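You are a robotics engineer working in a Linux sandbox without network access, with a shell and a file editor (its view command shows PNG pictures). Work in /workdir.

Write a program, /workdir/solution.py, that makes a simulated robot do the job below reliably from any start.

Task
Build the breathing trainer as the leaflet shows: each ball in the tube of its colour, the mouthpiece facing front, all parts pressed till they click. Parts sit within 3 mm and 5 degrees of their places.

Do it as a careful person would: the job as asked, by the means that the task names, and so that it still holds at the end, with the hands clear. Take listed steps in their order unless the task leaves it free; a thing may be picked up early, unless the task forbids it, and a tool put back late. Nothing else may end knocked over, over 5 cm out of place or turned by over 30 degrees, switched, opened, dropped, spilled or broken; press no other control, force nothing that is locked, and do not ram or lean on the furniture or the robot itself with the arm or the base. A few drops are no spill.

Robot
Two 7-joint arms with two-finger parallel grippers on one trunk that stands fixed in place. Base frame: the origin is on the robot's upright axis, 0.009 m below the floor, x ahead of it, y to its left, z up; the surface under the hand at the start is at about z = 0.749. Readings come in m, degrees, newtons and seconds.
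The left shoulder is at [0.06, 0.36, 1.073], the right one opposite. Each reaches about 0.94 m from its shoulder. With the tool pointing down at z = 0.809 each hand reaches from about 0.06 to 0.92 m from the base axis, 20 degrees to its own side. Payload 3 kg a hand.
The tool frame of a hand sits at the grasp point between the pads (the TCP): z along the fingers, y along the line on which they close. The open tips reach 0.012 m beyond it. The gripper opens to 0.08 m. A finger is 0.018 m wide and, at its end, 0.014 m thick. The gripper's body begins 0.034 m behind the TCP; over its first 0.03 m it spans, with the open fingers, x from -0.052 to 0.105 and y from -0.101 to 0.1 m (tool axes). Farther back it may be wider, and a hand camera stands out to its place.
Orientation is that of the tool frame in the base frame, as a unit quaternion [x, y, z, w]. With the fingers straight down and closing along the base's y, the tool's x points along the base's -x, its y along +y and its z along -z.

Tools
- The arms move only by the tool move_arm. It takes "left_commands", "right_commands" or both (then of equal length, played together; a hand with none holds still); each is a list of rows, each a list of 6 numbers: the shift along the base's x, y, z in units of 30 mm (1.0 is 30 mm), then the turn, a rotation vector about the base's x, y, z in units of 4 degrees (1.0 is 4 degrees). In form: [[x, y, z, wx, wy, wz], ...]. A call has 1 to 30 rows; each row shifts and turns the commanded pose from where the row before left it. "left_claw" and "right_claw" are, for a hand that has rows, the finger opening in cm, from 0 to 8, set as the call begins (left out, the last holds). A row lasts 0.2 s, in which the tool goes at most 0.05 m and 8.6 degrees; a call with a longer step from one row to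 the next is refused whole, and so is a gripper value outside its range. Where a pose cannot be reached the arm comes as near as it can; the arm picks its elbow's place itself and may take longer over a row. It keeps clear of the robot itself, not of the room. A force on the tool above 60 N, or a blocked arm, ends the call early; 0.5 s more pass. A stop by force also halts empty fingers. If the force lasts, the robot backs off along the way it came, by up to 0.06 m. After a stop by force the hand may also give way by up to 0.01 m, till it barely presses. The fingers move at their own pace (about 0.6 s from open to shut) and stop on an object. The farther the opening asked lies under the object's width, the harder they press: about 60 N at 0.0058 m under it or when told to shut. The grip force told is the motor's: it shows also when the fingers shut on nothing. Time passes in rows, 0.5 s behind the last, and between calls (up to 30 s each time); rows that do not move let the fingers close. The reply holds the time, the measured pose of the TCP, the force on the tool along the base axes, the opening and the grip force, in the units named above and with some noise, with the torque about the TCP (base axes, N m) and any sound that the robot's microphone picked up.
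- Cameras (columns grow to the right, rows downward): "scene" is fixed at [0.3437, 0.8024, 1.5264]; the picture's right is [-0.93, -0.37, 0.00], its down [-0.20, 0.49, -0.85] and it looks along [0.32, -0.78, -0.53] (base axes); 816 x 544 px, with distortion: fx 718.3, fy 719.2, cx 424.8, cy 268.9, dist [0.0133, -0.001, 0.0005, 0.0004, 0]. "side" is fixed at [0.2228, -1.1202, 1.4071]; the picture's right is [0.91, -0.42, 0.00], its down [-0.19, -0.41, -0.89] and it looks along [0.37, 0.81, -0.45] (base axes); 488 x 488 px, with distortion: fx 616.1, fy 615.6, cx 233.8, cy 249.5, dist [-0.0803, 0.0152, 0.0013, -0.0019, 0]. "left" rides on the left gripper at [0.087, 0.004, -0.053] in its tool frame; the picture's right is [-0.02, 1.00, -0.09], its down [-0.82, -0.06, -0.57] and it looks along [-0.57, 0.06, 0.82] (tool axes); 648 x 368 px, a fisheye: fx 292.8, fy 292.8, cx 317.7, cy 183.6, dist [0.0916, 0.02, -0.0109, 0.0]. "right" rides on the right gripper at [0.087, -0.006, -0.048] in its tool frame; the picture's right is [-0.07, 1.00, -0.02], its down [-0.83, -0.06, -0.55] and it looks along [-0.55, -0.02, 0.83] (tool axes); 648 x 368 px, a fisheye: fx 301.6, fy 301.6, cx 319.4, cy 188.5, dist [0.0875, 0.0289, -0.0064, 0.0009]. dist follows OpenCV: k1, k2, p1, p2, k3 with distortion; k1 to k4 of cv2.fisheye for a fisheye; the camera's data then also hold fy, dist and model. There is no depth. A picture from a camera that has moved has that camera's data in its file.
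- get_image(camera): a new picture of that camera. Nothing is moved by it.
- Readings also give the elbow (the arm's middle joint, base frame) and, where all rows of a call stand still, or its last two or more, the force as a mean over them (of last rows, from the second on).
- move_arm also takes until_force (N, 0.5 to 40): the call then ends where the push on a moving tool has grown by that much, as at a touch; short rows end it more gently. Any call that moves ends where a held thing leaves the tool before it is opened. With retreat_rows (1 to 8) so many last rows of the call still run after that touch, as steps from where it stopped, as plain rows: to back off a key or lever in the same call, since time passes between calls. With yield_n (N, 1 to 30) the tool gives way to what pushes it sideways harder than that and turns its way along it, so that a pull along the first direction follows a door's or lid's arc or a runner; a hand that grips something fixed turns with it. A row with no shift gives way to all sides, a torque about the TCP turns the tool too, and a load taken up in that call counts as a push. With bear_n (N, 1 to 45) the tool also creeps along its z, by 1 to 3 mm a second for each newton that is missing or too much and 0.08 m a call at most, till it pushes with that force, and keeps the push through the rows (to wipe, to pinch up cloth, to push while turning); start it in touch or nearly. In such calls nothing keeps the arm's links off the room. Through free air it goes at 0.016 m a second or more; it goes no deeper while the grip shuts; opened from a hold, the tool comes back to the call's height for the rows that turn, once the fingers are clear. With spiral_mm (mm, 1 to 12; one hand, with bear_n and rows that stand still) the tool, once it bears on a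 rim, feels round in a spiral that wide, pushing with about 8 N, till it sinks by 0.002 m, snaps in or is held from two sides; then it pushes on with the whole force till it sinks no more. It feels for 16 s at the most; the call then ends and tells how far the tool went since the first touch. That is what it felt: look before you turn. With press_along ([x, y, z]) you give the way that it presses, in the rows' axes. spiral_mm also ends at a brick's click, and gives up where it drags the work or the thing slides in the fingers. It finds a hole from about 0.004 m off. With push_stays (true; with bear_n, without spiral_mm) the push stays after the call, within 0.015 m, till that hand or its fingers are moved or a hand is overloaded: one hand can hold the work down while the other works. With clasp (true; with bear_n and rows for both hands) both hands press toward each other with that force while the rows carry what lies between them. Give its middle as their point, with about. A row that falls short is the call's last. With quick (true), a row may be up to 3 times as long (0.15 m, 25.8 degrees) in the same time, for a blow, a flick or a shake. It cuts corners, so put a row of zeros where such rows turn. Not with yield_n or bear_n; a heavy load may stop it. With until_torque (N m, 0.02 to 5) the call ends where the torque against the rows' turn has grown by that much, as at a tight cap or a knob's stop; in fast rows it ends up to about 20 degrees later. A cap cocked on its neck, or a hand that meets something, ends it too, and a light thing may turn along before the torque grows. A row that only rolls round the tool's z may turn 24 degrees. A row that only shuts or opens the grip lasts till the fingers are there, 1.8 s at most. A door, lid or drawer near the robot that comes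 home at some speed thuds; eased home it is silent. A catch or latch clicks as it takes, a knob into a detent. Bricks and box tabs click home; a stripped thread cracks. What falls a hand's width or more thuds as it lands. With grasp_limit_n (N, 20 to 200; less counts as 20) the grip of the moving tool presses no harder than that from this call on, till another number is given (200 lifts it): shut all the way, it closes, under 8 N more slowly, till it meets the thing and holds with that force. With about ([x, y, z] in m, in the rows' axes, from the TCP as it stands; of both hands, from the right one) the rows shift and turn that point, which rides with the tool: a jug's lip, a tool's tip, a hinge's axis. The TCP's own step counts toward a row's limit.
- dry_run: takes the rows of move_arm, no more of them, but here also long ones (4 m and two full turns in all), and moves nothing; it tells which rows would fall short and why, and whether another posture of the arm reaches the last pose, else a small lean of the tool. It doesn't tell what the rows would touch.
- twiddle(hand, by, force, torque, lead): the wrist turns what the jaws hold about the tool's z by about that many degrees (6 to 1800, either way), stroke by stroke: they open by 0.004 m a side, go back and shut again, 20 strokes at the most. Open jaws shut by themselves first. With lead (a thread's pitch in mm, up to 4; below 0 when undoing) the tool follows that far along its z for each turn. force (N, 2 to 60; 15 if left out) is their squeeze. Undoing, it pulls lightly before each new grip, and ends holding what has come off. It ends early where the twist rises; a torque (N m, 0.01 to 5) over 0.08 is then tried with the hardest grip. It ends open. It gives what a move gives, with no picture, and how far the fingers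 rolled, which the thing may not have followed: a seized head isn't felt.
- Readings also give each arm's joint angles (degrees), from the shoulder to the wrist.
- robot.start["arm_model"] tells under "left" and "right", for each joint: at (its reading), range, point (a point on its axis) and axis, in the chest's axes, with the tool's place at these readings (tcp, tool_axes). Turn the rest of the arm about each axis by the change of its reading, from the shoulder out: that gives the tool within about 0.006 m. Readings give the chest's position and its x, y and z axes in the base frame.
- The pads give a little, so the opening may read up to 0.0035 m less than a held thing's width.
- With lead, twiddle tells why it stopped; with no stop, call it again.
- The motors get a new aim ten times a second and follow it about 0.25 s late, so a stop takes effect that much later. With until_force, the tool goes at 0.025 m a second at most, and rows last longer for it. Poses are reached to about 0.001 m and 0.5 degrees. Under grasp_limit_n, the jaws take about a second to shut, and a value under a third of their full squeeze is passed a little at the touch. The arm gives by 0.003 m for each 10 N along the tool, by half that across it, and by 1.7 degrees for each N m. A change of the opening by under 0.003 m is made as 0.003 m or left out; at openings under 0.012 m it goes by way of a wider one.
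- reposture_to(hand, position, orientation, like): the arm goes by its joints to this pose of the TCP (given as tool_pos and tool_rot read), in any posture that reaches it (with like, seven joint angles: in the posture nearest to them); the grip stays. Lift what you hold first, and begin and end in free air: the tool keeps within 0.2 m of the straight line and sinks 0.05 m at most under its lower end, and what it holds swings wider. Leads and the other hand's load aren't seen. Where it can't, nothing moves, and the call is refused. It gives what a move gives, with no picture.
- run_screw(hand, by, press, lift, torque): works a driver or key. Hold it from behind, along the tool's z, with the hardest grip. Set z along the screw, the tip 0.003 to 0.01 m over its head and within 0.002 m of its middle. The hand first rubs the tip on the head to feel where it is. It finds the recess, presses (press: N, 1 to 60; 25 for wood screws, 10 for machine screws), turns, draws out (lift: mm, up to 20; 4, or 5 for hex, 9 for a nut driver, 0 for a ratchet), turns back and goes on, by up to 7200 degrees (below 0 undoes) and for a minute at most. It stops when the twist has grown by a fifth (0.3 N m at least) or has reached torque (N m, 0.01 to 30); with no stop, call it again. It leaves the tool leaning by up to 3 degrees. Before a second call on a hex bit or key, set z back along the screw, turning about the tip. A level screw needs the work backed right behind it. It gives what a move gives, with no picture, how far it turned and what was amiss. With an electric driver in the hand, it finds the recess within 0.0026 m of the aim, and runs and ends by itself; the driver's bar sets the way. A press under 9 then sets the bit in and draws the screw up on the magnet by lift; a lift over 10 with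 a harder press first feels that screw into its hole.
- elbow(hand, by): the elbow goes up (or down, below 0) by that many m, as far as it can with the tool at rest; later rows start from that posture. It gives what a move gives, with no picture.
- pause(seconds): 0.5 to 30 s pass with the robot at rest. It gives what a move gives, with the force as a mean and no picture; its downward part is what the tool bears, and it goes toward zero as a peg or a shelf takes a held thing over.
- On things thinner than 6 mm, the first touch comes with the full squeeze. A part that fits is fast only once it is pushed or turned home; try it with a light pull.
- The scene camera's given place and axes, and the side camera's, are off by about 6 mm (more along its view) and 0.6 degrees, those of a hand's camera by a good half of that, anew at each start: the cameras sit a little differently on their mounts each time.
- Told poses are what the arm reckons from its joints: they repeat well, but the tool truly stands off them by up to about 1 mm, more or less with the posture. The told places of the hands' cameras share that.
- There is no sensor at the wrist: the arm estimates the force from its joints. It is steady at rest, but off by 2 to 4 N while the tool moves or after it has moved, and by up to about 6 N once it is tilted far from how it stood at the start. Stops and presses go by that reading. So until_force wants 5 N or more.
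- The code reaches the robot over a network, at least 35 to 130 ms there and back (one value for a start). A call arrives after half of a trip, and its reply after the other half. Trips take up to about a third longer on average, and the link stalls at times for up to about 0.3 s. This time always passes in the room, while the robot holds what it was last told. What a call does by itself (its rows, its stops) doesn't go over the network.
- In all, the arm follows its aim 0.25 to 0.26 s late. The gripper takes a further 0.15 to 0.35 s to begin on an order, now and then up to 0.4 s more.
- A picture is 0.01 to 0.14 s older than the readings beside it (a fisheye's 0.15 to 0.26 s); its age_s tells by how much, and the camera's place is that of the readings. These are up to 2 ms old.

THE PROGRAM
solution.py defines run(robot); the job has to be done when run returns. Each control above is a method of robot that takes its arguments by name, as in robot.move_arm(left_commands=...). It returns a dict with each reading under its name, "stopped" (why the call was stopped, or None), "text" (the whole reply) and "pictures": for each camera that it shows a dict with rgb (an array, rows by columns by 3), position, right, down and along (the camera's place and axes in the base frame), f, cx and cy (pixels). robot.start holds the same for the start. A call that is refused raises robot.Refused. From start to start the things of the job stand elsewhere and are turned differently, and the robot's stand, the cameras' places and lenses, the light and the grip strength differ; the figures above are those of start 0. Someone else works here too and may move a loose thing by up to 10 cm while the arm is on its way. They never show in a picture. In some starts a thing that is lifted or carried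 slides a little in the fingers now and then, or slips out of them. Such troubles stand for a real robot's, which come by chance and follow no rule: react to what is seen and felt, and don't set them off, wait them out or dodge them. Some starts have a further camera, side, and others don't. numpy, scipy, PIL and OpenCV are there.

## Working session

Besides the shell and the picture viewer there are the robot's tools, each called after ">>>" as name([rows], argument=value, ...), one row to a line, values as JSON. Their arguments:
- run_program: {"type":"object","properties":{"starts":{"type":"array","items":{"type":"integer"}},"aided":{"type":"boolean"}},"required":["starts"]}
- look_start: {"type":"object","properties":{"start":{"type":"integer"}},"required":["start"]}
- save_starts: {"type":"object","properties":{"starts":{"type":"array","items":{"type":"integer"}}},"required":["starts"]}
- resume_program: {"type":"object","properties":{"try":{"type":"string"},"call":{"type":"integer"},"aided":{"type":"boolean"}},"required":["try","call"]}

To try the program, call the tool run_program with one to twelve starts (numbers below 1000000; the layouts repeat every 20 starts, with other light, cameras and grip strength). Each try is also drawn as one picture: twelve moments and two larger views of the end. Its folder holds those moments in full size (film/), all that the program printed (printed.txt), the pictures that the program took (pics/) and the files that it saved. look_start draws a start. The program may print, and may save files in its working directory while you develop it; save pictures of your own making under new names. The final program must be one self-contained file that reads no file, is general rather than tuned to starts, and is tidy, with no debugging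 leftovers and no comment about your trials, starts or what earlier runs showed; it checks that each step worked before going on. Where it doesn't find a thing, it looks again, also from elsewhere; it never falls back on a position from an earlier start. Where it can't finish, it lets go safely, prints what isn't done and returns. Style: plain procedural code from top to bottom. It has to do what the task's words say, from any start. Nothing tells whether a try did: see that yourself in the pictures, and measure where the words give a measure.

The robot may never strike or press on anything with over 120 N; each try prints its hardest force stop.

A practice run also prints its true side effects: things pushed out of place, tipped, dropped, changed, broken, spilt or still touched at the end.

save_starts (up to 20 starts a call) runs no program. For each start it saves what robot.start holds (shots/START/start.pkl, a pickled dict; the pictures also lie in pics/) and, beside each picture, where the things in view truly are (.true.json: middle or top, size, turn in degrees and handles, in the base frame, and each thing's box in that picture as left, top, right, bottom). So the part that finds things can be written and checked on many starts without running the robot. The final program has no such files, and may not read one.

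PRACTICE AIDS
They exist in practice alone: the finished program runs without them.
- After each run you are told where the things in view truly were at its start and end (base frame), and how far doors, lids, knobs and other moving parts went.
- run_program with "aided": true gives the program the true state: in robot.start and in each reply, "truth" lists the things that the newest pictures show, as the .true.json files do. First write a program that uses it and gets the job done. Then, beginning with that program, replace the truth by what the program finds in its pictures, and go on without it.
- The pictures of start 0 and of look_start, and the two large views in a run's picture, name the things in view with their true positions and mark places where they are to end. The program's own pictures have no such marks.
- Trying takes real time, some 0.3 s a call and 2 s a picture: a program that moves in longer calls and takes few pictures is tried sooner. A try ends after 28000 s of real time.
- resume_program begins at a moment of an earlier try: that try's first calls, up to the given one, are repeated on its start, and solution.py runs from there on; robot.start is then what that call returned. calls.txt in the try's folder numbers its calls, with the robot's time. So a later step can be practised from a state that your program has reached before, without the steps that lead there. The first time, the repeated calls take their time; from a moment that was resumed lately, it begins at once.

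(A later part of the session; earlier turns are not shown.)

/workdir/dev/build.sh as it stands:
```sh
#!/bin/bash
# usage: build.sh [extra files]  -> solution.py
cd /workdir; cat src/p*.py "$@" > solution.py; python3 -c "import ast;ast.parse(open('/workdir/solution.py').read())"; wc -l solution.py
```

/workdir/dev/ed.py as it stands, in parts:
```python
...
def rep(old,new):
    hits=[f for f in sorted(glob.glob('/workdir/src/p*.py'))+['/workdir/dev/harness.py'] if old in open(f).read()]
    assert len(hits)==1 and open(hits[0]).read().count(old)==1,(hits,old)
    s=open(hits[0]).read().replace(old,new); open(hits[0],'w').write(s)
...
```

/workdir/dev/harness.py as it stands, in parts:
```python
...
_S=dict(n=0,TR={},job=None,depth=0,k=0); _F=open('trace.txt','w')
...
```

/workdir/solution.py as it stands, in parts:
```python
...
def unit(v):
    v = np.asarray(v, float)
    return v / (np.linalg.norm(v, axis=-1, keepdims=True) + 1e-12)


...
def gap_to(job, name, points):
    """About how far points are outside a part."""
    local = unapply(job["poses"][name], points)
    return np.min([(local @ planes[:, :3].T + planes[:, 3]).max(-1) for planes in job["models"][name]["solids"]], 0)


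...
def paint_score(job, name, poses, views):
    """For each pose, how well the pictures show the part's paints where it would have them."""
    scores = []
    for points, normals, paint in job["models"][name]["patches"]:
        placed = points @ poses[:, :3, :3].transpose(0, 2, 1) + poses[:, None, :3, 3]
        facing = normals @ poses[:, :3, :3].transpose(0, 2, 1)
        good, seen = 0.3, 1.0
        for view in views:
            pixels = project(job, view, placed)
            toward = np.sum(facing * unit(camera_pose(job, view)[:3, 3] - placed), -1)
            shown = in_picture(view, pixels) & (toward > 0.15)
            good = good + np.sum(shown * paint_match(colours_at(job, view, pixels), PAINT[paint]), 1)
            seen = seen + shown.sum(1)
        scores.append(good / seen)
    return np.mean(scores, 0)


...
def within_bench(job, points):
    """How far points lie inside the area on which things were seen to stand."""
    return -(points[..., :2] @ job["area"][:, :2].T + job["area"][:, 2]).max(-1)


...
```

```bash
cd /workdir && cat src/p8*.py
```

```text
# ---------------------------------------------------------------- handling

HARDEST_PRESS = 50.0


def still_holds(job, hand):
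    return hand in job["held"] and opening(job, hand) > 0.6 * job["held"][hand]["width"]


def grip(job, hand, name, width):
    """Shuts the fingers on a part and checks that they stop at its width."""
    set_fingers(job, hand, 0.0, grasp_limit_n=30 if "ball" in name else 200)
    call(job, "pause", seconds=0.5)
    if not -0.0055 < opening(job, hand) - width < 0.004:
        set_fingers(job, hand, max(width, opening(job, hand)) + PLAY)
        back_off(job, hand)
        raise Setback("the fingers did not get the %s" % name)


def take_hold(job, hand, name):
    """Notes that a hand has a part; the fingers have centred it."""
    pose = np.linalg.inv(tool_pose(job, hand)) @ job["poses"][name]
    skin = apply(pose, job["models"][name]["skin"])
    across = skin[(np.abs(skin[:, [0, 2]]) < 0.01).all(1), 1]
    pose[1, 3] -= (across.min(initial=0) + across.max(initial=0)) / 2
    job["held"] = {hand: {"name": name, "pose": pose, "width": opening(job, hand), "lay": job["poses"][name]}}


def back_off(job, hand, distance=0.05):
    """Draws the fingers back along their length."""
    steer(job, hand, tool_pose(job, hand) @ frame(position=-distance * UP), pace=0.01)


def let_go(job, hand, play=0.007):
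    job["held"].pop(hand, None)
    set_fingers(job, hand, opening(job, hand) + play)
    call(job, "pause", seconds=0.5)
    back_off(job, hand)


def slid_pose(job, hand, views):
    """The agreement and pose that a held part has at best if it slid or swivelled in the fingers."""
    hold, tool, found = job["held"][hand], tool_pose(job, hand), []
    slides = np.array(list(product(np.arange(-8, 9), [0], np.arange(-8, 9)))) * 0.003
    for tilt in range(-40, 41, 8):
        guesses = tool @ frame(turn(EY, tilt)) @ shifted([hold["pose"]] * len(slides), slides)
        scores = paint_score(job, hold["name"], guesses, views) - 3 * np.linalg.norm(slides, axis=1)
        for guess, freedom in product(guesses[np.argsort(-scores)[:2]], [2.0] if tilt else [2.0, 0.02]):
            spread = (0.001, 0.0001, 0.001, 0.02, freedom, 0.1 * freedom)
            pose, agreed = fit(job, hold["name"], guess, views, tool, spread, (9, 6, 4, 2))
            found.append((agreed - 0.015 * freedom, pose))
    return best_first(found)[0]


def measure_hold(job, hand, views):
    """Measures how a part sits in the fingers. One picture can only confirm it; tells whether that sufficed."""
    if not still_holds(job, hand):
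        raise Setback("a part left the fingers")
    hold, tool = job["held"][hand], tool_pose(job, hand)
    if "ball" in hold["name"]:
        return True
    pose, agreed = fit(job, hold["name"], tool @ hold["pose"], views, tool, [0.0001] * 3 + [0.02] * 3, (3, 2))
    rival, slid = slid_pose(job, hand, views)
    if len(views) == 1 and rival > agreed + 0.08:
        return False
    job["poses"][hold["name"]] = slid if len(views) > 1 and rival > max(agreed + 0.03, 0.3) else pose
    hold["pose"] = np.linalg.inv(tool) @ job["poses"][hold["name"]]
    return True


def check_hold(job, hand, doubt=False):
    """Looks at what a hand holds; in doubt, also from the side with the other hand. Gives the pictures."""
    views = [take_picture(job, hand)]
    if doubt or not measure_hold(job, hand, views):
        middle = middle_of(job, job["held"][hand]["name"])
        sight = unit(middle - camera_pose(job, views[0])[:3, 3])
        views += look(job, middle, 2, 0.2, side=SIDE[OTHER[hand]] * EY - UP, across=1.8 * sight)
        measure_hold(job, hand, views)
        park(job, OTHER[hand])
    return views


def pick(job, name, route, views):
    """Takes a part up, after a last look from just above it."""
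    hand, width = route["hand"], route["width"]
    park(job, OTHER[hand])
    set_fingers(job, hand, width + PLAY)
    travel(job, hand, job["poses"][name] @ route["grasp"] @ frame(position=-HOVER * UP))
    view = take_picture(job, hand)
    pose = fit_on_bench(job, name, job["poses"][name], views + [view], (4, 2))[0]
    if fit_on_bench(job, name, pose, [view], (3, 2))[1] < 0.3:
        raise Setback("the %s is no longer where it was" % name)
    set_pose(job, name, pose)
    tool = above_floor(job, name, pose, (pose @ route["grasp"])[None], width)[0][0]
    steer(job, hand, tool @ frame(position=-0.025 * UP), until_force=8)
    move(job, hand, [tool], until_force=8)
    if np.linalg.norm((tool_pose(job, hand) - tool)[:3, 3]) > 0.004:
        back_off(job, hand)
        raise Setback("the fingers met something on their way to the %s" % name)
    grip(job, hand, name, width)
    take_hold(job, hand, name)
    steer(job, hand, shifted(tool, 0.025 * UP), pace=0.008)
    check_hold(job, hand)


def hand_over(job, giver, grasps, costs):
    """Passes a part, low over a free place, to the other hand, which takes it by a grasp that suits its seat."""
    hold, taker = job["held"][giver], OTHER[giver]
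    name, give = hold["name"], np.linalg.inv(hold["pose"])
    cost, k, pose = plan_handover(job, giver, give, hold["width"], grasps, costs, 20)
    if not np.isfinite(cost):
        raise Setback("the %s can't be passed on as it is held" % name)
    take, width = grasps["tool"][k], grasps["width"][k]
    places = [spot + height * UP for _, spot in free_spots(job, obstacles(job), 0.04, 4, (0.66, 0.0, job["bench"]))
              for height in (0.08, 0.13, 0.19, 0.26)]
    pose = cheapest((cost + 1.0, pose), meeting(job, giver, give, take, places))[1]
    travel(job, giver, pose @ give)
    set_fingers(job, taker, width + PLAY)
    travel(job, taker, pose @ take @ frame(position=-HOVER * UP))
    measure_hold(job, giver, [take_picture(job, hand) for hand in HANDS])
    tool = job["poses"][name] @ take
    points = apply(tool_pose(job, giver), hand_points(job, giver, hold["width"]))
    if clearance(hand_boxes(job, taker, width), [tool], points)[0] < 0.0005:
        raise Setback("the %s has slid too far to be passed on" % name)
    steer(job, taker, tool @ frame(position=-0.03 * UP), until_force=10)
    steer(job, taker, tool, until_force=10)
    grip(job, taker, name, width)
    take_hold(job, taker, name)
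    job["held"][taker]["lay"] = hold["lay"]
    let_go(job, giver, PLAY)
    park(job, giver)


def spare_places(job, name, lay, keep_free):
    """Goals (cost and pose) at which a part can wait in easy reach, upright or as it lay."""
    model, goals = job["models"][name], []
    front = heading(job["poses"]["base"][:3, 0]) if job["fitted"] else -90.0
    points = np.vstack([obstacles(job, name), keep_free])
    for extra, rotation in [(0.0, np.eye(3))] + [(1.0, lay[:3, :3])] * bool(lay[2, 2] < 0.9):
        radius = np.linalg.norm(((model["corners"] - model["middle"]) @ rotation.T)[:, :2], axis=1).max()
        for cost, spot in free_spots(job, points, radius, 4, lay[:3, 3]):
            for yaw in [0] if model["round"] and not extra else range(-180, 180, 30):
                goals.append((cost + extra + abs(yaw) / 90 * (not extra),
                              resting(job, name, turn(UP, front + yaw) @ rotation, spot)))
    return goals


def put_down(job, hand, goals):
    """Sets what a hand holds on the bench, by touch."""
    for first in (True, False):
        cost, tool = placing(job, hand, goals)
        if not np.isfinite(cost):
            raise Setback("there is no place to put the %s down" % job["held"][hand]["name"])
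        if np.abs(shifted(tool, 0.02 * UP) - tool_pose(job, hand)).max() > 0.02:
            travel(job, hand, shifted(tool, 0.02 * UP))
        if first:
            check_hold(job, hand)
    move(job, hand, [shifted(tool, -0.005 * UP)], pace=0.002, until_force=5)
    let_go(job, hand)


def touch(job, hand, tool, width, beyond):
    """Lowers the fingertips to a pose and beyond till they meet something. Tells whether they did."""
    park(job, OTHER[hand])
    set_fingers(job, hand, width)
    travel(job, hand, shifted(tool, 0.02 * UP))
    return not move(job, hand, [shifted(tool, -beyond * UP)], pace=0.002, until_force=6)


def nudge(job, hand, way):
    """Shifts the pose that the arm aims at, which lies beyond the tool while it presses."""
    count = int(np.linalg.norm(way) / 0.005) + 1
    rows = [(np.append(way, np.zeros(3)) / 0.03 / count).tolist()] * count
    return not call(job, "move_arm", **{hand + "_commands": rows})["stopped"]


def press(job, hand, limit, lowest, clicks):
    """Pushes down till a little past a new click, or to a force or a height; then eases off."""
    start, aimed = tool_pose(job, hand)[2, 3], 0.0
    while upward_force(job, hand) < limit and tool_pose(job, hand)[2, 3] > lowest and aimed < 0.06:
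        step = np.clip((limit - upward_force(job, hand)) / 5000, 0.001, 0.003)
        aimed += step
        if not nudge(job, hand, -step * UP):
            return
        if job["clicks"] > clicks:
            limit, clicks = min(limit, upward_force(job, hand) + 8), np.inf
    nudge(job, hand, max(0.0, aimed - (start - tool_pose(job, hand)[2, 3]) - 0.0005) * UP)


def drag(job, name):
    """Slides a flat part toward the arms under a fingertip."""
    pose, model, best = job["poses"][name], job["models"][name], (np.inf,)
    skin, points = apply(pose, model["skin"]), obstacles(job, name)
    others, middle = cKDTree(points[:, :2]), middle_of(job, name)
    for length, bearing in product((0.13, 0.09, 0.05), range(90, 271, 15)):
        way = length * turn(UP, bearing) @ EX
        room = min(others.query((skin + share * way)[:, :2])[0].min() for share in (0.35, 0.7, 1.0))
        extra = 30 * max(0.72, reach_to(job, middle + way)) + 4 * ramp(room, 0.04, 0)
        if room > 0.005 and within_bench(job, middle + way) > 0.03 and extra < best[0]:
            spots = [middle + ahead * unit(way) for ahead in (0.016, 0.03, 0.045)]
            spots = [np.append(spot[:2], skin[:, 2].max()) for spot in spots if gap_to(job, name, spot) < -0.008]
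            cost, hand, tool = fingertip_pose(job, spots, 0.01, points, range(-60, 61, 15), [way])
            best = cheapest(best, (cost + extra, hand, tool, way))
    if not np.isfinite(best[0]):
        raise Setback("the %s can be neither gripped nor slid" % name)
    _, hand, tool, way = best
    if touch(job, hand, tool, 0.01, 0.006):
        move(job, hand, [shifted(tool_pose(job, hand), way)], pace=0.005, bear_n=7, press_along=[0, 0, -1])
        job["poses"][name] = shifted(pose, way)
    steer(job, hand, shifted(tool_pose(job, hand), 0.04 * UP))


def relocate(job, name, goals, views):
    """Carries a part to one of some goals on the bench. Tells whether there was a way to."""
    route = plan_route(job, name, goals, False)
    if route:
        pick(job, name, route, views)
        put_down(job, route["hand"], goals)
    return bool(route)


def move_aside(job, name, keep_free):
    """Brings a loose part to a free place in easy reach. Tells whether there was a way to."""
    views = locate(job, name)
    if relocate(job, name, spare_places(job, name, job["poses"][name], keep_free), views):
        return True
    if name == "top":
        drag(job, name)
    return name == "top"


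def work_area(job, base):
    """Points on the bench under and round a base, where the hands need room."""
    x, y = np.meshgrid(np.arange(-0.1, 0.101, 0.01), np.arange(-0.14, 0.081, 0.01))
    return apply(base, np.stack([x.ravel(), y.ravel(), 0 * x.ravel()], 1) * job["scale"])


def free_hands(job):
    """Lifts the hands off the work and sets down what one still holds."""
    call(job, "pause", seconds=1.0)
    for hand in sorted(HANDS, key=lambda hand: hand in job["held"]):
        if hand in job["held"] and not still_holds(job, hand):
            name = job["held"].pop(hand)["name"]
            rotation = job["poses"][name][:3, :3]
            rest = max(job["models"][name]["rests"], key=lambda rest: rest @ rotation[2])
            set_pose(job, name, resting(job, name, swing(rotation @ rest, UP) @ rotation, middle_of(job, name)))
        if hand in job["held"]:
            hold = job["held"][hand]
            move(job, hand, [shifted(tool_pose(job, hand), 0.02 * UP)], pace=0.01)
            keep_free = work_area(job, job["poses"]["base"])[:0 if hold["name"] == "base" else None]
            put_down(job, hand, spare_places(job, hold["name"], hold["lay"], keep_free) + [(6.0, hold["lay"])])
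        elif tool_pose(job, hand)[2, 3] < job["bench"] + 0.3:
            move(job, hand, [tool_pose(job, hand) @ frame(position=-0.03 * UP)], pace=0.01)
        park(job, hand)
```

```bash
cd /workdir && cat src/p9*.py dev/harness.py dev/sm.py dev/off.py dev/ed.py
```

```text
# ---------------------------------------------------------------- building

# Where fingertips press on a part that sits in its seat (mm), and how far they are open (m).
PRESS_SPOTS = {"tube": ((0, 0, TUBE_LENGTH), 0.014), "top": ((0, -3, 18), 0.03),
               "filter": ((0, 0, FILTER_HEIGHT), 0.0), "mouthpiece": ((0, -2, 36), 0.0)}


def work_places(job):
    """Poses of the base that face the robot in reach of both hands: cost, pose and the parts in the way."""
    skins = {name: thinned(apply(pose, job["models"][name]["skin"]), 0.008)
             for name, pose in job["poses"].items() if name != "base"}
    skins["clutter"] = job["clutter"][np.abs(job["clutter"][:, 1]) < 0.35]
    poses = [frame(turn(UP, yaw), (x, y, job["bench"]))
             for x, y, yaw in product(np.arange(0.58, 0.75, 0.015), np.arange(-0.15, 0.151, 0.015), (-90, -105, -75))]
    places = []
    for pose in [job["poses"]["base"]] + poses:
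        cost = np.sum(((pose[:2, 3] - (0.64, 0.0)) / (0.07, 0.1)) ** 2) + (wrap(heading(pose[:3, 0]) + 90) / 25) ** 2
        cost += 10 * ramp(within_bench(job, apply(pose, job["models"]["base"]["corners"])).min(), 0.0, -0.04)
        blocking = []
        for name, skin in skins.items():
            x, y, _ = unapply(pose, skin).T / job["scale"]
            if ((np.abs(x) < 0.085) & (np.abs(y) < 0.071)).any():
                blocking.append(name)
                cost += 100 if name == "clutter" else 4 if "ball" in name else 1.3
            elif ((np.abs(x) < 0.105) & (np.abs(y + 0.025) < 0.115)).any():
                cost += 0.4
        places.append((cost - 0.7 * (not places), pose, blocking if places else []))
    return sorted(places, key=lambda place: place[0])


def bring_base(job):
    """Makes room and carries the base by its post to where both hands can work on it."""
    for _ in range(8):
        _, pose, blocking = work_places(job)[0]
        if pose is job["poses"]["base"]:
            return
        if "clutter" not in blocking and any(move_aside(job, name, work_area(job, pose)) for name in blocking):
            continue
        views = locate(job, "base")
        goals = [(cost, pose) for cost, pose, blocking in work_places(job) if not blocking][:12]
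        if goals[0][1] is job["poses"]["base"] or relocate(job, "base", goals, views):
            locate(job, "base")
            return
        if not relocate(job, "base", spare_places(job, "base", job["poses"]["base"], np.zeros((0, 3))), views):
            make_room(job, "base")


def make_room(job, name):
    """Moves away the nearest loose part that can be moved."""
    skin = thinned(apply(job["poses"][name], job["models"][name]["skin"]), 0.008)
    gaps = {other: gap_to(job, other, skin).min() for other in job["poses"] if other not in [name, "base"] + job["fitted"]}
    keep_free = np.vstack([work_area(job, job["poses"]["base"]), middle_of(job, name) + lathe([(0.05, 0), (0.12, 0)])])
    if not any(move_aside(job, other, keep_free) for other in sorted(gaps, key=gaps.get) if gaps[other] < 0.12):
        raise Setback("there is no way to get at the %s" % name)


def release_pose(job, name):
    """Where the hand lets go of a part: in its seat, or for a ball in its tube's mouth."""
    seat, depth = seat_of(job, name)
    return (shifted(seat, (depth - 0.001) * UP), 0.004) if "ball" in name else (seat, depth)


def check_base(job, views):
    """Follows the base in pictures; where they don't show it well, the empty hand looks."""
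    pose, agreed = fit_on_bench(job, "base", job["poses"]["base"], views, (14, 8, 4, 2))
    seen = [edges["points"] for edges in edges_in(job, views, "base", pose, 2)]
    if agreed < 0.5 or sum(map(len, seen)) < 120:
        agreed, pose, _ = inspect(job, "base", job["poses"]["base"])
        for hand in job["held"]:
            park(job, OTHER[hand])
    if agreed < 0.45:
        raise Setback("the base is no longer where it was")
    set_pose(job, "base", pose)


def line_up(job, hand, name, doubt):
    """Brings a held part just over its seat, measuring both on the way. Gives the tool pose that seats it."""
    for attempt in range(3):
        goal, depth = release_pose(job, name)
        cost, planned = placing(job, hand, [(0.0, goal)])
        if not np.isfinite(cost):
            raise Setback("the %s can't be brought to its seat as it is held" % name)
        in_front = -0.02 * goal[:3, 1] * (name in ("filter", "mouthpiece"))
        travel(job, hand, overhead(job, hand, shifted(planned, in_front + (depth + 0.03) * UP), 0.0)[0])
        check_base(job, check_hold(job, hand, doubt and not attempt))
        goal, in_hand = release_pose(job, name)[0], job["held"][hand]["pose"]
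        if job["models"][name]["round"]:
            rotation = (planned @ in_hand)[:3, :3]
            goal[:3, :3] = swing(rotation[:, 2], UP) @ rotation
        tool = above_floor(job, name, goal, (goal @ np.linalg.inv(in_hand))[None], opening(job, hand))[0][0]
        if np.abs(planned - tool)[:3, :3].max() < 0.06 and np.abs(planned - tool)[:3, 3].max() < 0.006:
            steer(job, hand, shifted(tool, (depth + 0.02) * UP), until_force=8)
            steer(job, hand, shifted(tool, (depth + 0.006) * UP), until_force=8)
            return tool
    raise Setback("the %s could not be lined up with its seat" % name)


def insert(job, hand, name):
    """Pushes a held part into its seat and lets go. Tells whether it clicked."""
    clicks = job["clicks"]
    for attempt in range(3):
        tool = line_up(job, hand, name, attempt > 0)
        depth = release_pose(job, name)[1]
        move(job, hand, [tool], pace=0.002, until_force=7)
        if "ball" in name:
            let_go(job, hand, 0.009)
            return True
        inside = tool[2, 3] + depth - 0.005
        if tool_pose(job, hand)[2, 3] > inside:
            press(job, hand, 12, inside - 0.001, clicks)
        if tool_pose(job, hand)[2, 3] > inside and job["clicks"] == clicks and attempt:
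            call(job, "move_arm", **{hand + "_commands": [[0.0] * 6] * 3}, bear_n=15, spiral_mm=4, press_along=[0, 0, -1])
        if tool_pose(job, hand)[2, 3] < inside or job["clicks"] > clicks:
            press(job, hand, HARDEST_PRESS, tool[2, 3] - 0.0035, clicks)
            if job["clicks"] == clicks:
                check_hold(job, hand, True)
            if job["clicks"] > clicks or job["poses"][name][2, 3] < seat_of(job, name)[0][2, 3] + 0.55 * depth:
                let_go(job, hand)
                return job["clicks"] > clicks
        steer(job, hand, shifted(tool_pose(job, hand), (depth + 0.01) * UP), pace=0.005)
    raise Setback("the %s does not go into its seat" % name)


def press_home(job, name):
    """Presses a part that stands in its seat with the fingertips. Tells whether it clicked."""
    spot, width = PRESS_SPOTS[job["models"][name]["type"]]
    spot = apply(seat_of(job, name)[0], np.array(spot) * job["scale"] / 1000) + 0.002 * UP
    cost, hand, tool = fingertip_pose(job, [spot], width, obstacles(job, name), range(-40, 41, 10))
    clicks = job["clicks"]
    if np.isfinite(cost):
        if touch(job, hand, tool, width, 0.005):
            press(job, hand, HARDEST_PRESS + 3, tool[2, 3] - 0.007, clicks)
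        steer(job, hand, shifted(tool, 0.04 * UP), pace=0.01)
    return job["clicks"] > clicks


def ball_shows(job, name, views):
    """Whether a ball's hue shows through its tube, just over the deck."""
    points = apply(seat_of(job, name)[0], sphere(3, 6) * job["scale"] / 1000)
    seen = np.array([np.median(colours_at(job, view, project(job, view, points[None])), 1) for view in views], np.float32)
    hue, saturation, _ = cv2.cvtColor(seen, cv2.COLOR_RGB2HSV)[:, 0].T
    return bool(np.any((np.abs(wrap(hue - PAINTS[name.split()[0]][0])) < 28) & (saturation > 0.15)))


def is_seated(job, name, views):
    """Whether pictures show a part in its seat."""
    if "ball" in name:
        return ball_shows(job, name, views)
    seat, middle = seat_of(job, name)[0], job["models"][name]["middle"]
    spread = (0.003, 0.003, 0.003, 2.0, 2.0, 0.01 if job["models"][name]["round"] else 5.0)
    pose, agreed = fit(job, name, seat, views, frame(position=apply(seat, middle)), spread)
    return agreed > 0.3 and np.linalg.norm(apply(pose, middle) - apply(seat, middle)) < 0.004


def view_trainer(job, name):
    """Pictures of a part's seat from the front."""
    for _ in range(2):
        base = job["poses"]["base"]
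        aim = (middle_of(job, name) + apply(base, 0.03 * UP)) / 2
        views = look(job, aim, 2, 0.21, side=-3 * base[:3, 1])
        pose, agreed = fit_on_bench(job, "base", base, views, (14, 8, 4, 2))
        if agreed > 0.45:
            set_pose(job, "base", pose)
            break
        locate(job, "base")
    return views


def fetch(job, name):
    """Gets a part into a hand, by a grasp with which it can be seated. Gives that hand."""
    for attempt in range(5):
        views = locate(job, name)
        route = plan_route(job, name, [(0.0, release_pose(job, name)[0])], "ball" not in name)
        if route:
            pick(job, name, route, views)
            if route["onward"]:
                hand_over(job, route["hand"], *route["onward"])
            return next(iter(job["held"]))
        if attempt == 2:
            make_room(job, "base")
        elif not move_aside(job, name, work_area(job, job["poses"]["base"])):
            make_room(job, name)
    raise Setback("no grasp brings the %s to its seat" % name)


def fit_part(job, name):
    """Fetches a part, seats it and checks that it is home."""
    clicked = name not in job["fitted"] and insert(job, fetch(job, name), name)
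    job["fitted"] = list(dict.fromkeys(job["fitted"] + [name]))
    set_pose(job, "base", job["poses"]["base"])
    views = view_trainer(job, name)
    if not clicked and "ball" not in name:
        clicked = press_home(job, name)
        views = view_trainer(job, name)
    if not is_seated(job, name, views) and (not clicked or "ball" in name):
        job["fitted"].remove(name)
        raise Setback("the %s is not in its seat" % name)
    if not clicked and "ball" not in name:
        print("The %s sits in its place and was pressed hard, but no click was heard." % name)


def persist(job, step, *arguments):
    """Tries a step till it works. Tells whether it did."""
    for attempt in range(6):
        try:
            if attempt:
                free_hands(job)
            if attempt and step is fit_part:
                locate(job, "base")
            step(job, *arguments)
            return True
        except (Setback, job["robot"].Refused) as trouble:
            print("Setback: %s." % trouble)
    return False


def start_job(robot):
    """All that the program knows; the bench's height and the kit's scale are first guesses."""
    job = {"robot": robot, "reading": robot.start, "clicks": 0, "bench": 0.745, "order": COLOURS,
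           "shapes": kit_shapes(COLOURS), "poses": {}, "held": {}, "fitted": [], "gains": {}, "lenses": {},
           "clutter": np.zeros((1, 3)), "dice": np.random.default_rng(0),
           "arms": {hand: read_arm(robot.start, hand) for hand in HANDS},
           "mounts": {hand: np.eye(4) for hand in HANDS}}
    for hand in HANDS:
        camera = make_view(job, hand, robot.start["pictures"][hand])["told"]
        job["lenses"][hand] = np.linalg.inv(tool_pose(job, hand)) @ camera
    set_scale(job, 1.0)
    return job


def run(robot):
    job = start_job(robot)
    ready = persist(job, survey)
    if ready:
        persist(job, bring_base)
    left, middle, right = job["order"]
    to_do = [colour + kind for kind in (" tube", " ball") for colour in (middle, left, right)]
    to_do += ["top", "filter", "mouthpiece"]
    while ready and to_do and persist(job, fit_part, to_do[0]):
        to_do.pop(0)
    persist(job, free_hands)
    print("Not done: " + ", ".join(to_do) + "." if to_do else "The breathing trainer is built.")


# ======== DEV HARNESS
import pickle,time,traceback
np.set_printoptions(legacy='1.25')
TN={'base':'trainer base','top':'trainer top','filter':'breath filter','mouthpiece':'mouthpiece',**{c+' tube':c+' banded tube' for c in COLOURS},**{c+' ball':c+' ball' for c in COLOURS}}
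_S=dict(n=0,TR={},job=None,depth=0,k=0); _F=open('trace.txt','w')
def _log(*a): _F.write(f"{_S['n']:4d} "+' '*_S['depth']+' '.join(str(x) for x in a)+'\n'); _F.flush()
def _mm(v): return '('+' '.join(f'{1000*x:.1f}' for x in v)+')'
def _err(job,name):
    t=_S['TR'].get(TN[name])
    if not t or name not in job['poses']: return ''
    p=job['poses'][name]; s=f"err{_mm(middle_of(job,name)-t['centre'])}"
    if 'ball' not in name: s+=f" tilt {angle_between(p[:3,2],UP):.0f}/{t['tilt']}"
    if not job['models'][name]['round']: s+=f" yaw {heading(p[:3,0]):.0f}/{t['yaw']:.0f}"
    return s+(f" age{_S['n']-t['n']}" if _S['n']-t['n']>3 else '')
def _dump(job,tag,*extra):
    pickle.dump(({k:v for k,v in job.items() if k not in('robot','shapes','models')},_S['TR'],extra),open(f"d{_S['n']:04d}_{tag.replace(' ','_')}.pkl",'wb'))
_call=call
def call(job,control,**a):
    _S['job']=job; _S['n']+=1
    if _S['n']>1500 or _S['k']>5: _S['n']=_S['k']=0; raise SystemError('abort')
    r=_call(job,control,**a)
    for t in r.get('truth',[]) if control=='get_image' else []: _S['TR'][t['name']]=dict(t,n=_S['n'])
    h='left' if 'left_commands' in a else 'right'
    if r.get('heard'): _log('heard',r['heard'],[round(upward_force(job,h)) for h in HANDS])
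    if r.get('stopped'): _log('stopped',r['stopped'][11:80],_mm(tool_pose(job,h)[:3,3]))
    if control=='reposture_to' or 'spiral_mm' in a: _log('!!',control,'spiral' if 'spiral_mm' in a else '')
    if control=='dry_run' and 'fall short' in r['text']: _log('dry',r['text'][:200].replace('\n',' '),joint_angles(job,h))
    return r
def _wrap(fn,before=None,after=None):
    f=globals()[fn]
    def g(job,*a,**k):
        t=time.process_time()
        if before: _log(fn,before(job,*a))
        _S['depth']+=1
        try: r=f(job,*a,**k)
        except Exception as e:
            if not hasattr(e,'seen'): e.seen=1; _S['k']+=1; _log('!! EXC in',fn,repr(e)[:200],[x.name for x in traceback.extract_tb(e.__traceback__)][1:6]); _dump(job,'exc')
            raise
        finally: _S['depth']-=1
        if after: _log(fn,'->',after(job,r,*a),f'[{time.process_time()-t:.0f}s]' if time.process_time()-t>4 else '')
        return r
    globals()[fn]=g
def _tool(T): return f'{_mm(T[:3,3])} lean {lean_of(T):.0f} yaw {yaw_of(T):.0f}'
for _f in('bring_base','free_hands'): _wrap(_f,lambda job:'')
for _f in('move_aside','make_room','drag','fit_part','hand_over','put_down'): _wrap(_f,lambda job,n,*a:n)
_wrap('pick')
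_wrap('calibrate_on_base',None,lambda job,r,a:[round(agreement(job,'base',job['poses']['base'],[v]),2) for v in r])
_wrap('survey',None,lambda job,r:(_dump(job,'survey'),f"scale {job['scale']:.3f}/{_S['TR'].get('trainer base',{'size':[0]})['size'][0]/.14:.3f} {job['order']} {_err(job,'base')} missing {[n for n in TN if n not in job['poses']]}")[1])
_wrap('feel_bench',lambda job:round(job['bench'],4),lambda job,r:f"{r} {job['bench']:.4f} {_S['TR'].get('trainer base',{}).get('foot_top_z')}")
_wrap('inspect',None,lambda job,r,n,l:(_dump(job,'inspect '+n,n,r),f"{n} {r[0]:.2f} at {_mm(r[1][:3,3])} tilt {angle_between(r[1][:3,2],UP):.0f} {_err(dict(job,poses={n:r[1]}),n)}")[1])
_wrap('plan_route',None,lambda job,r,n,g,m:(_dump(job,'plan '+n,n,g,m),f"{n} "+(f"{r['cost']:.1f} {r['hand']} handover={bool(r['onward'])} at{_mm(r['grasp'][:3,3])} {_tool(job['poses'][n]@r['grasp'])}" if r else 'NONE'))[1])
_slid=slid_pose
def slid_pose(job,h,v):
    r=_slid(job,h,v); _S['slid']=r[0]; _dump(job,'hold '+job['held'][h]['name'],job['held'][h]['name'],h,v); return r
def _hold(job,r,h,v):
    n=job['held'][h]['name']; return f"{n} {agreement(job,n,job['poses'][n],v):.2f} w{opening(job,h)*1000:.1f} f{job['reading'][h+'_grasp_force']:.0f} {_err(job,n)} v{len(v)} slid {_S.pop('slid',0):.2f} {'' if r else 'ALARM'}"
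_wrap('measure_hold',None,_hold)
_wrap('check_base',None,lambda job,r,v:f"{agreement(job,'base',job['poses']['base'],v):.2f} n{sum(len(e['points']) for e in edges_in(job,v,'base',job['poses']['base'],2))} {_err(job,'base')}")
_wrap('search_tumbled',None,lambda job,r,n,*a:[round(x[0],2) for x in r[:2]])
_wrap('line_up',None,lambda job,r,h,*a:h+_tool(r))
_wrap('press',None,lambda job,r,h,l,lo,c:f"limit {l} above lowest {1000*(tool_pose(job,h)[2,3]-lo):.1f} f {upward_force(job,h):.0f}")
_wrap('insert',None,lambda job,r,*a:r)
_wrap('press_home',None,lambda job,r,*a:r)
_wrap('is_seated',None,lambda job,r,n,v:(_dump(job,'seated '+n,n,v),f"{'' if r else '!! '}{n} {r} {agreement(job,n,job['poses'][n],v):.2f} {_err(job,n)}")[1])
_run=run
def run(robot):
    t=time.process_time()
    try: _run(robot)
    except SystemError: print('ABORTED')
    job=_S['job']
    if 'truth' in robot.start:
        call(job,'get_image',camera='scene'); b=_S['TR']['trainer base']; set_scale(job,b['size'][0]/.14)
        set_pose(job,'base',frame(turn(UP,b['yaw']),b['centre'][:2]+[b['foot_top_z'][0]]))
        _log('FINAL',*[n.replace(' ','')[:7]+_err(job,n)[3:] for n in job['fitted']])
    _log('cpu',round(time.process_time()-t))
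import sys,glob,re,collections,numpy as np
run=int(sys.argv[1]); ins=collections.defaultdict(list)
for f in sorted(glob.glob(f'/workdir/runs/{run:03d}_*/trace.txt'),key=lambda f:int(f.split('start')[1].split('/')[0])):
    s=f.split('start')[1].split('/')[0]; out=''; last=None
    for l in open(f):
        m=re.search(r'(\d+) +inspect -> (.*) ([\d.]+) at .*err\((.*?)\)',l)
        if m:
            e=np.linalg.norm([float(x) for x in m[4].split()]); ins[m[2].split()[-1]].append((float(m[3]),e,s,m[1]))
        m=re.search(r'(\d+) +check_hold -> (.*) ([\d.]+) w([\d.]+) f(\d+) err\((.*?)\)( tilt (\d+)/(\d+))?',l)
        if m:
            e=np.linalg.norm([float(x) for x in m[6].split()]); n=m[2]
            if n!=last: out+=f" |{m[1]} {n[0]+n.split()[-1][:2] if ' ' in n else n[:3]}"
            last=n; out+=f" {e:.0f}"+(f"({m[8]}/{m[9]})" if m[7] and abs(int(m[8])-int(m[9]))>1 else '')
        if 'spiral' in l: out+=' S'
        if 'snap' in l: out+=' *'+str(max(eval(l[l.index('['):])))
        if 'insert -> False' in l: out+=' noclick'
        if 'EXC' in l: out+=' X'
    print(s,out)
for k,v in ins.items():
    g=[x for x in v if x[1]<3]; print(k,len(g),np.percentile([x[0] for x in g],[0,10,50]).round(2),'err',np.percentile([x[1] for x in g],[50,90]).round(1),'wrong',[(x[0],round(x[1]),x[2]+':'+x[3]) for x in sorted(v)[::-1] if x[1]>=3][:5])
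import pickle,time,sys,glob; sys.path.insert(0,"/workdir/dev")
for f in sorted(glob.glob('/workdir/src/p*.py')): exec(compile(open(f).read(),f,'exec'))
import cam
def offjob(start,pics):
    job=dict(reading=start,clicks=0,arms={h:read_arm(start,h) for h in HANDS},mounts={h:np.eye(4) for h in HANDS},gains={},poses={},bench=0.74,shapes=SH,lenses={})
    set_scale(job,1.0)
    for h in HANDS: job['lenses'][h]=np.linalg.inv(tool_pose(job,h))@make_view(job,h,pics[h])['told']
    return job
SH=kit_shapes(COLOURS)
TN={'base':'trainer base','top':'trainer top','filter':'breath filter','mouthpiece':'mouthpiece',**{c+' tube':c+' banded tube' for c in COLOURS},**{c+' ball':c+' ball' for c in COLOURS}}
def draw(job,view,name,pose,n=260,half=None,txt=''):
    C=camera_pose(job,view); c=dict(view,position=C[:3,3],right=C[:3,0],down=C[:3,1],along=C[:3,2]); m=job['models'][name]
    im,pr=cam.zoom(c,apply(pose,m['middle']),half or m['radius']*1.15+.004,n,up=C[:3,1] if view['camera'] in HANDS else UP)
    for q in pr(outline(job,view,name,pose)[1]): cv2.circle(im,tuple(int(v*16) for v in q),10,(255,0,255),-1,cv2.LINE_AA,4)
    cv2.putText(im,txt,(2,12),0,.42,(255,255,0),1); return im
def loadlog(s):
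    job,groups,cal,TR=pickle.load(open(sorted(glob.glob(f'/workdir/runs/01[012]_start{s}/log.pkl'))[-1],'rb'))
    job['shapes']=SH; set_scale(job,job['scale']); return job,groups,cal,TR
def cloudpic(job,P,res=.0022):
    im=np.zeros((int(.75/res),int(1.45/res),3),np.uint8); P=P[np.argsort(P[:,2])]
    r=((1.15-P[:,0])/res).astype(int); c=((.68-P[:,1])/res).astype(int); ok=(r>=0)&(r<im.shape[0])&(c>=0)&(c<im.shape[1])
    col=cv2.applyColorMap((np.sqrt(np.clip((P[:,2]-job['bench'])/.3,0,1))*255).astype(np.uint8)[None],cv2.COLORMAP_TURBO)[0][:,::-1]
    im[r[ok],c[ok]]=col[ok]; d=cv2.dilate(im,np.ones((2,2))); return np.where(im.any(2,keepdims=True),im,d)
def loadcal(s):
    job,groups,cal,TR,Ps=pickle.load(open(f'/workdir/v/cal{s}.pkl','rb')); job['shapes']=SH; set_scale(job,job['scale']); return job,groups,cal,TR,Ps
LOGS=[0,1,2,3,5,7,9,11,13,14,16]
import json,os
from PIL import Image
def loadd(run,pat):
    f=sorted(glob.glob(f'/workdir/runs/{run:03d}_*/d{pat}*.pkl'))[0]
    job,TR,ex=pickle.load(open(f,'rb')); job['shapes']=SH; set_scale(job,job['scale']); return job,TR,ex
def runviews(run,job):
    out=[]
    for f in sorted(glob.glob(f'/workdir/runs/{run:03d}_*/pics/*.json'),key=lambda f:int(os.path.basename(f).split('_')[0])):
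        n,c=os.path.basename(f)[:-5].split('_')
        if int(n)==0 or c not in HANDS: continue
        p=json.load(open(f)); p['rgb']=np.array(Image.open(f[:-4]+'png').convert('RGB')); v=make_view(job,c,p)
        v['hands']={c:(v['told']@np.linalg.inv(job['lenses'][c]),.08)}; v['n']=int(n); out.append(v)
        if len(out)>=runviews.limit: break
    return out
runviews.limit=40
def save(name,ims,cols):
    ims=list(ims); ims+=[ims[0]*0]*(-len(ims)%cols)
    Image.fromarray(np.vstack([np.hstack(ims[i:i+cols]) for i in range(0,len(ims),cols)])).save('/workdir/v/'+name)
np.set_printoptions(precision=3,suppress=True,linewidth=160,legacy='1.25')
def loadr(run,s,pat):
    f=sorted(glob.glob(f'/workdir/runs/{run:03d}_start{s}/d{pat}*.pkl'))[0]
    job,TR,ex=pickle.load(open(f,'rb')); job['shapes']=SH; set_scale(job,job['scale']); return job,TR,ex
import glob
def rep(old,new):
    hits=[f for f in sorted(glob.glob('/workdir/src/p*.py'))+['/workdir/dev/harness.py'] if old in open(f).read()]
    assert len(hits)==1 and open(hits[0]).read().count(old)==1,(hits,old)
    s=open(hits[0]).read().replace(old,new); open(hits[0],'w').write(s)
def fn(name,new):
    import re
    for f in sorted(glob.glob('/workdir/src/p*.py')):
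        s=open(f).read(); m=re.search(r'^def '+name+r'\(.*?(?=^\S|\Z)',s.replace('def '+name+'(','def '+name+'(',1),re.S|re.M) if False else re.search(r'^def '+name+r'\([^\n]*\n(?:(?: [^\n]*)?\n)*',s,re.M)
        if m:
            body=new.strip('\n'); end=m.end()==len(s)
            s=s[:m.start()]+(body+('\n' if end else '\n\n\n') if body else '')+s[m.end():]
            open(f,'w').write(s.rstrip('\n')+'\n'); return
    raise KeyError(name)
```

```bash
cd /workdir && cat > /tmp/e.py <<'EOF'
exec(open('/workdir/dev/ed.py').read())
rep("        good, seen = 0.3, 1.0\n","        good, seen = np.full(len(poses), 0.3), 1.0\n")
rep('''        except (Setback, job["robot"].Refused) as trouble:''','''        except Exception as trouble:''')
rep('''        if room > 0.005 and within_bench(job, middle + way) > 0.03 and extra < best[0]:
            spots = [middle + ahead * unit(way) for ahead in (0.016, 0.03, 0.045)]
            spots = [np.append(spot[:2], skin[:, 2].max()) for spot in spots if gap_to(job, name, spot) < -0.008]
''','''        if room > 0.005 and within_bench(job, middle + way) > 0.03 and extra < best[0]:
            spots = [middle + ahead * unit(way) for ahead in (0.014, 0.03, 0.045)]
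            spots = [np.append(spot[:2], skin[:, 2].max()) for spot in spots if gap_to(job, name, spot) < -0.007]
''')
rep("raise SystemError('abort')","raise GeneratorExit('abort')")
rep("except SystemError","except GeneratorExit")
rep("_S['n']>1500 or _S['k']>5","_S['n']>2000 or _S['k']>7")
EOF
python3 /tmp/e.py && sed -i 's/check_hold ->/measure_hold ->/' dev/sm.py && python3 dev/lint.py && dev/build.sh dev/harness.py && tail -3 solution.py
```

```text
unused: []
long lines []
2093 solution.py
        set_pose(job,'base',frame(turn(UP,b['yaw']),b['centre'][:2]+[b['foot_top_z'][0]]))
        _log('FINAL',*[n.replace(' ','')[:7]+_err(job,n)[3:] for n in job['fitted']])
    _log('cpu',round(time.process_time()-t))
```

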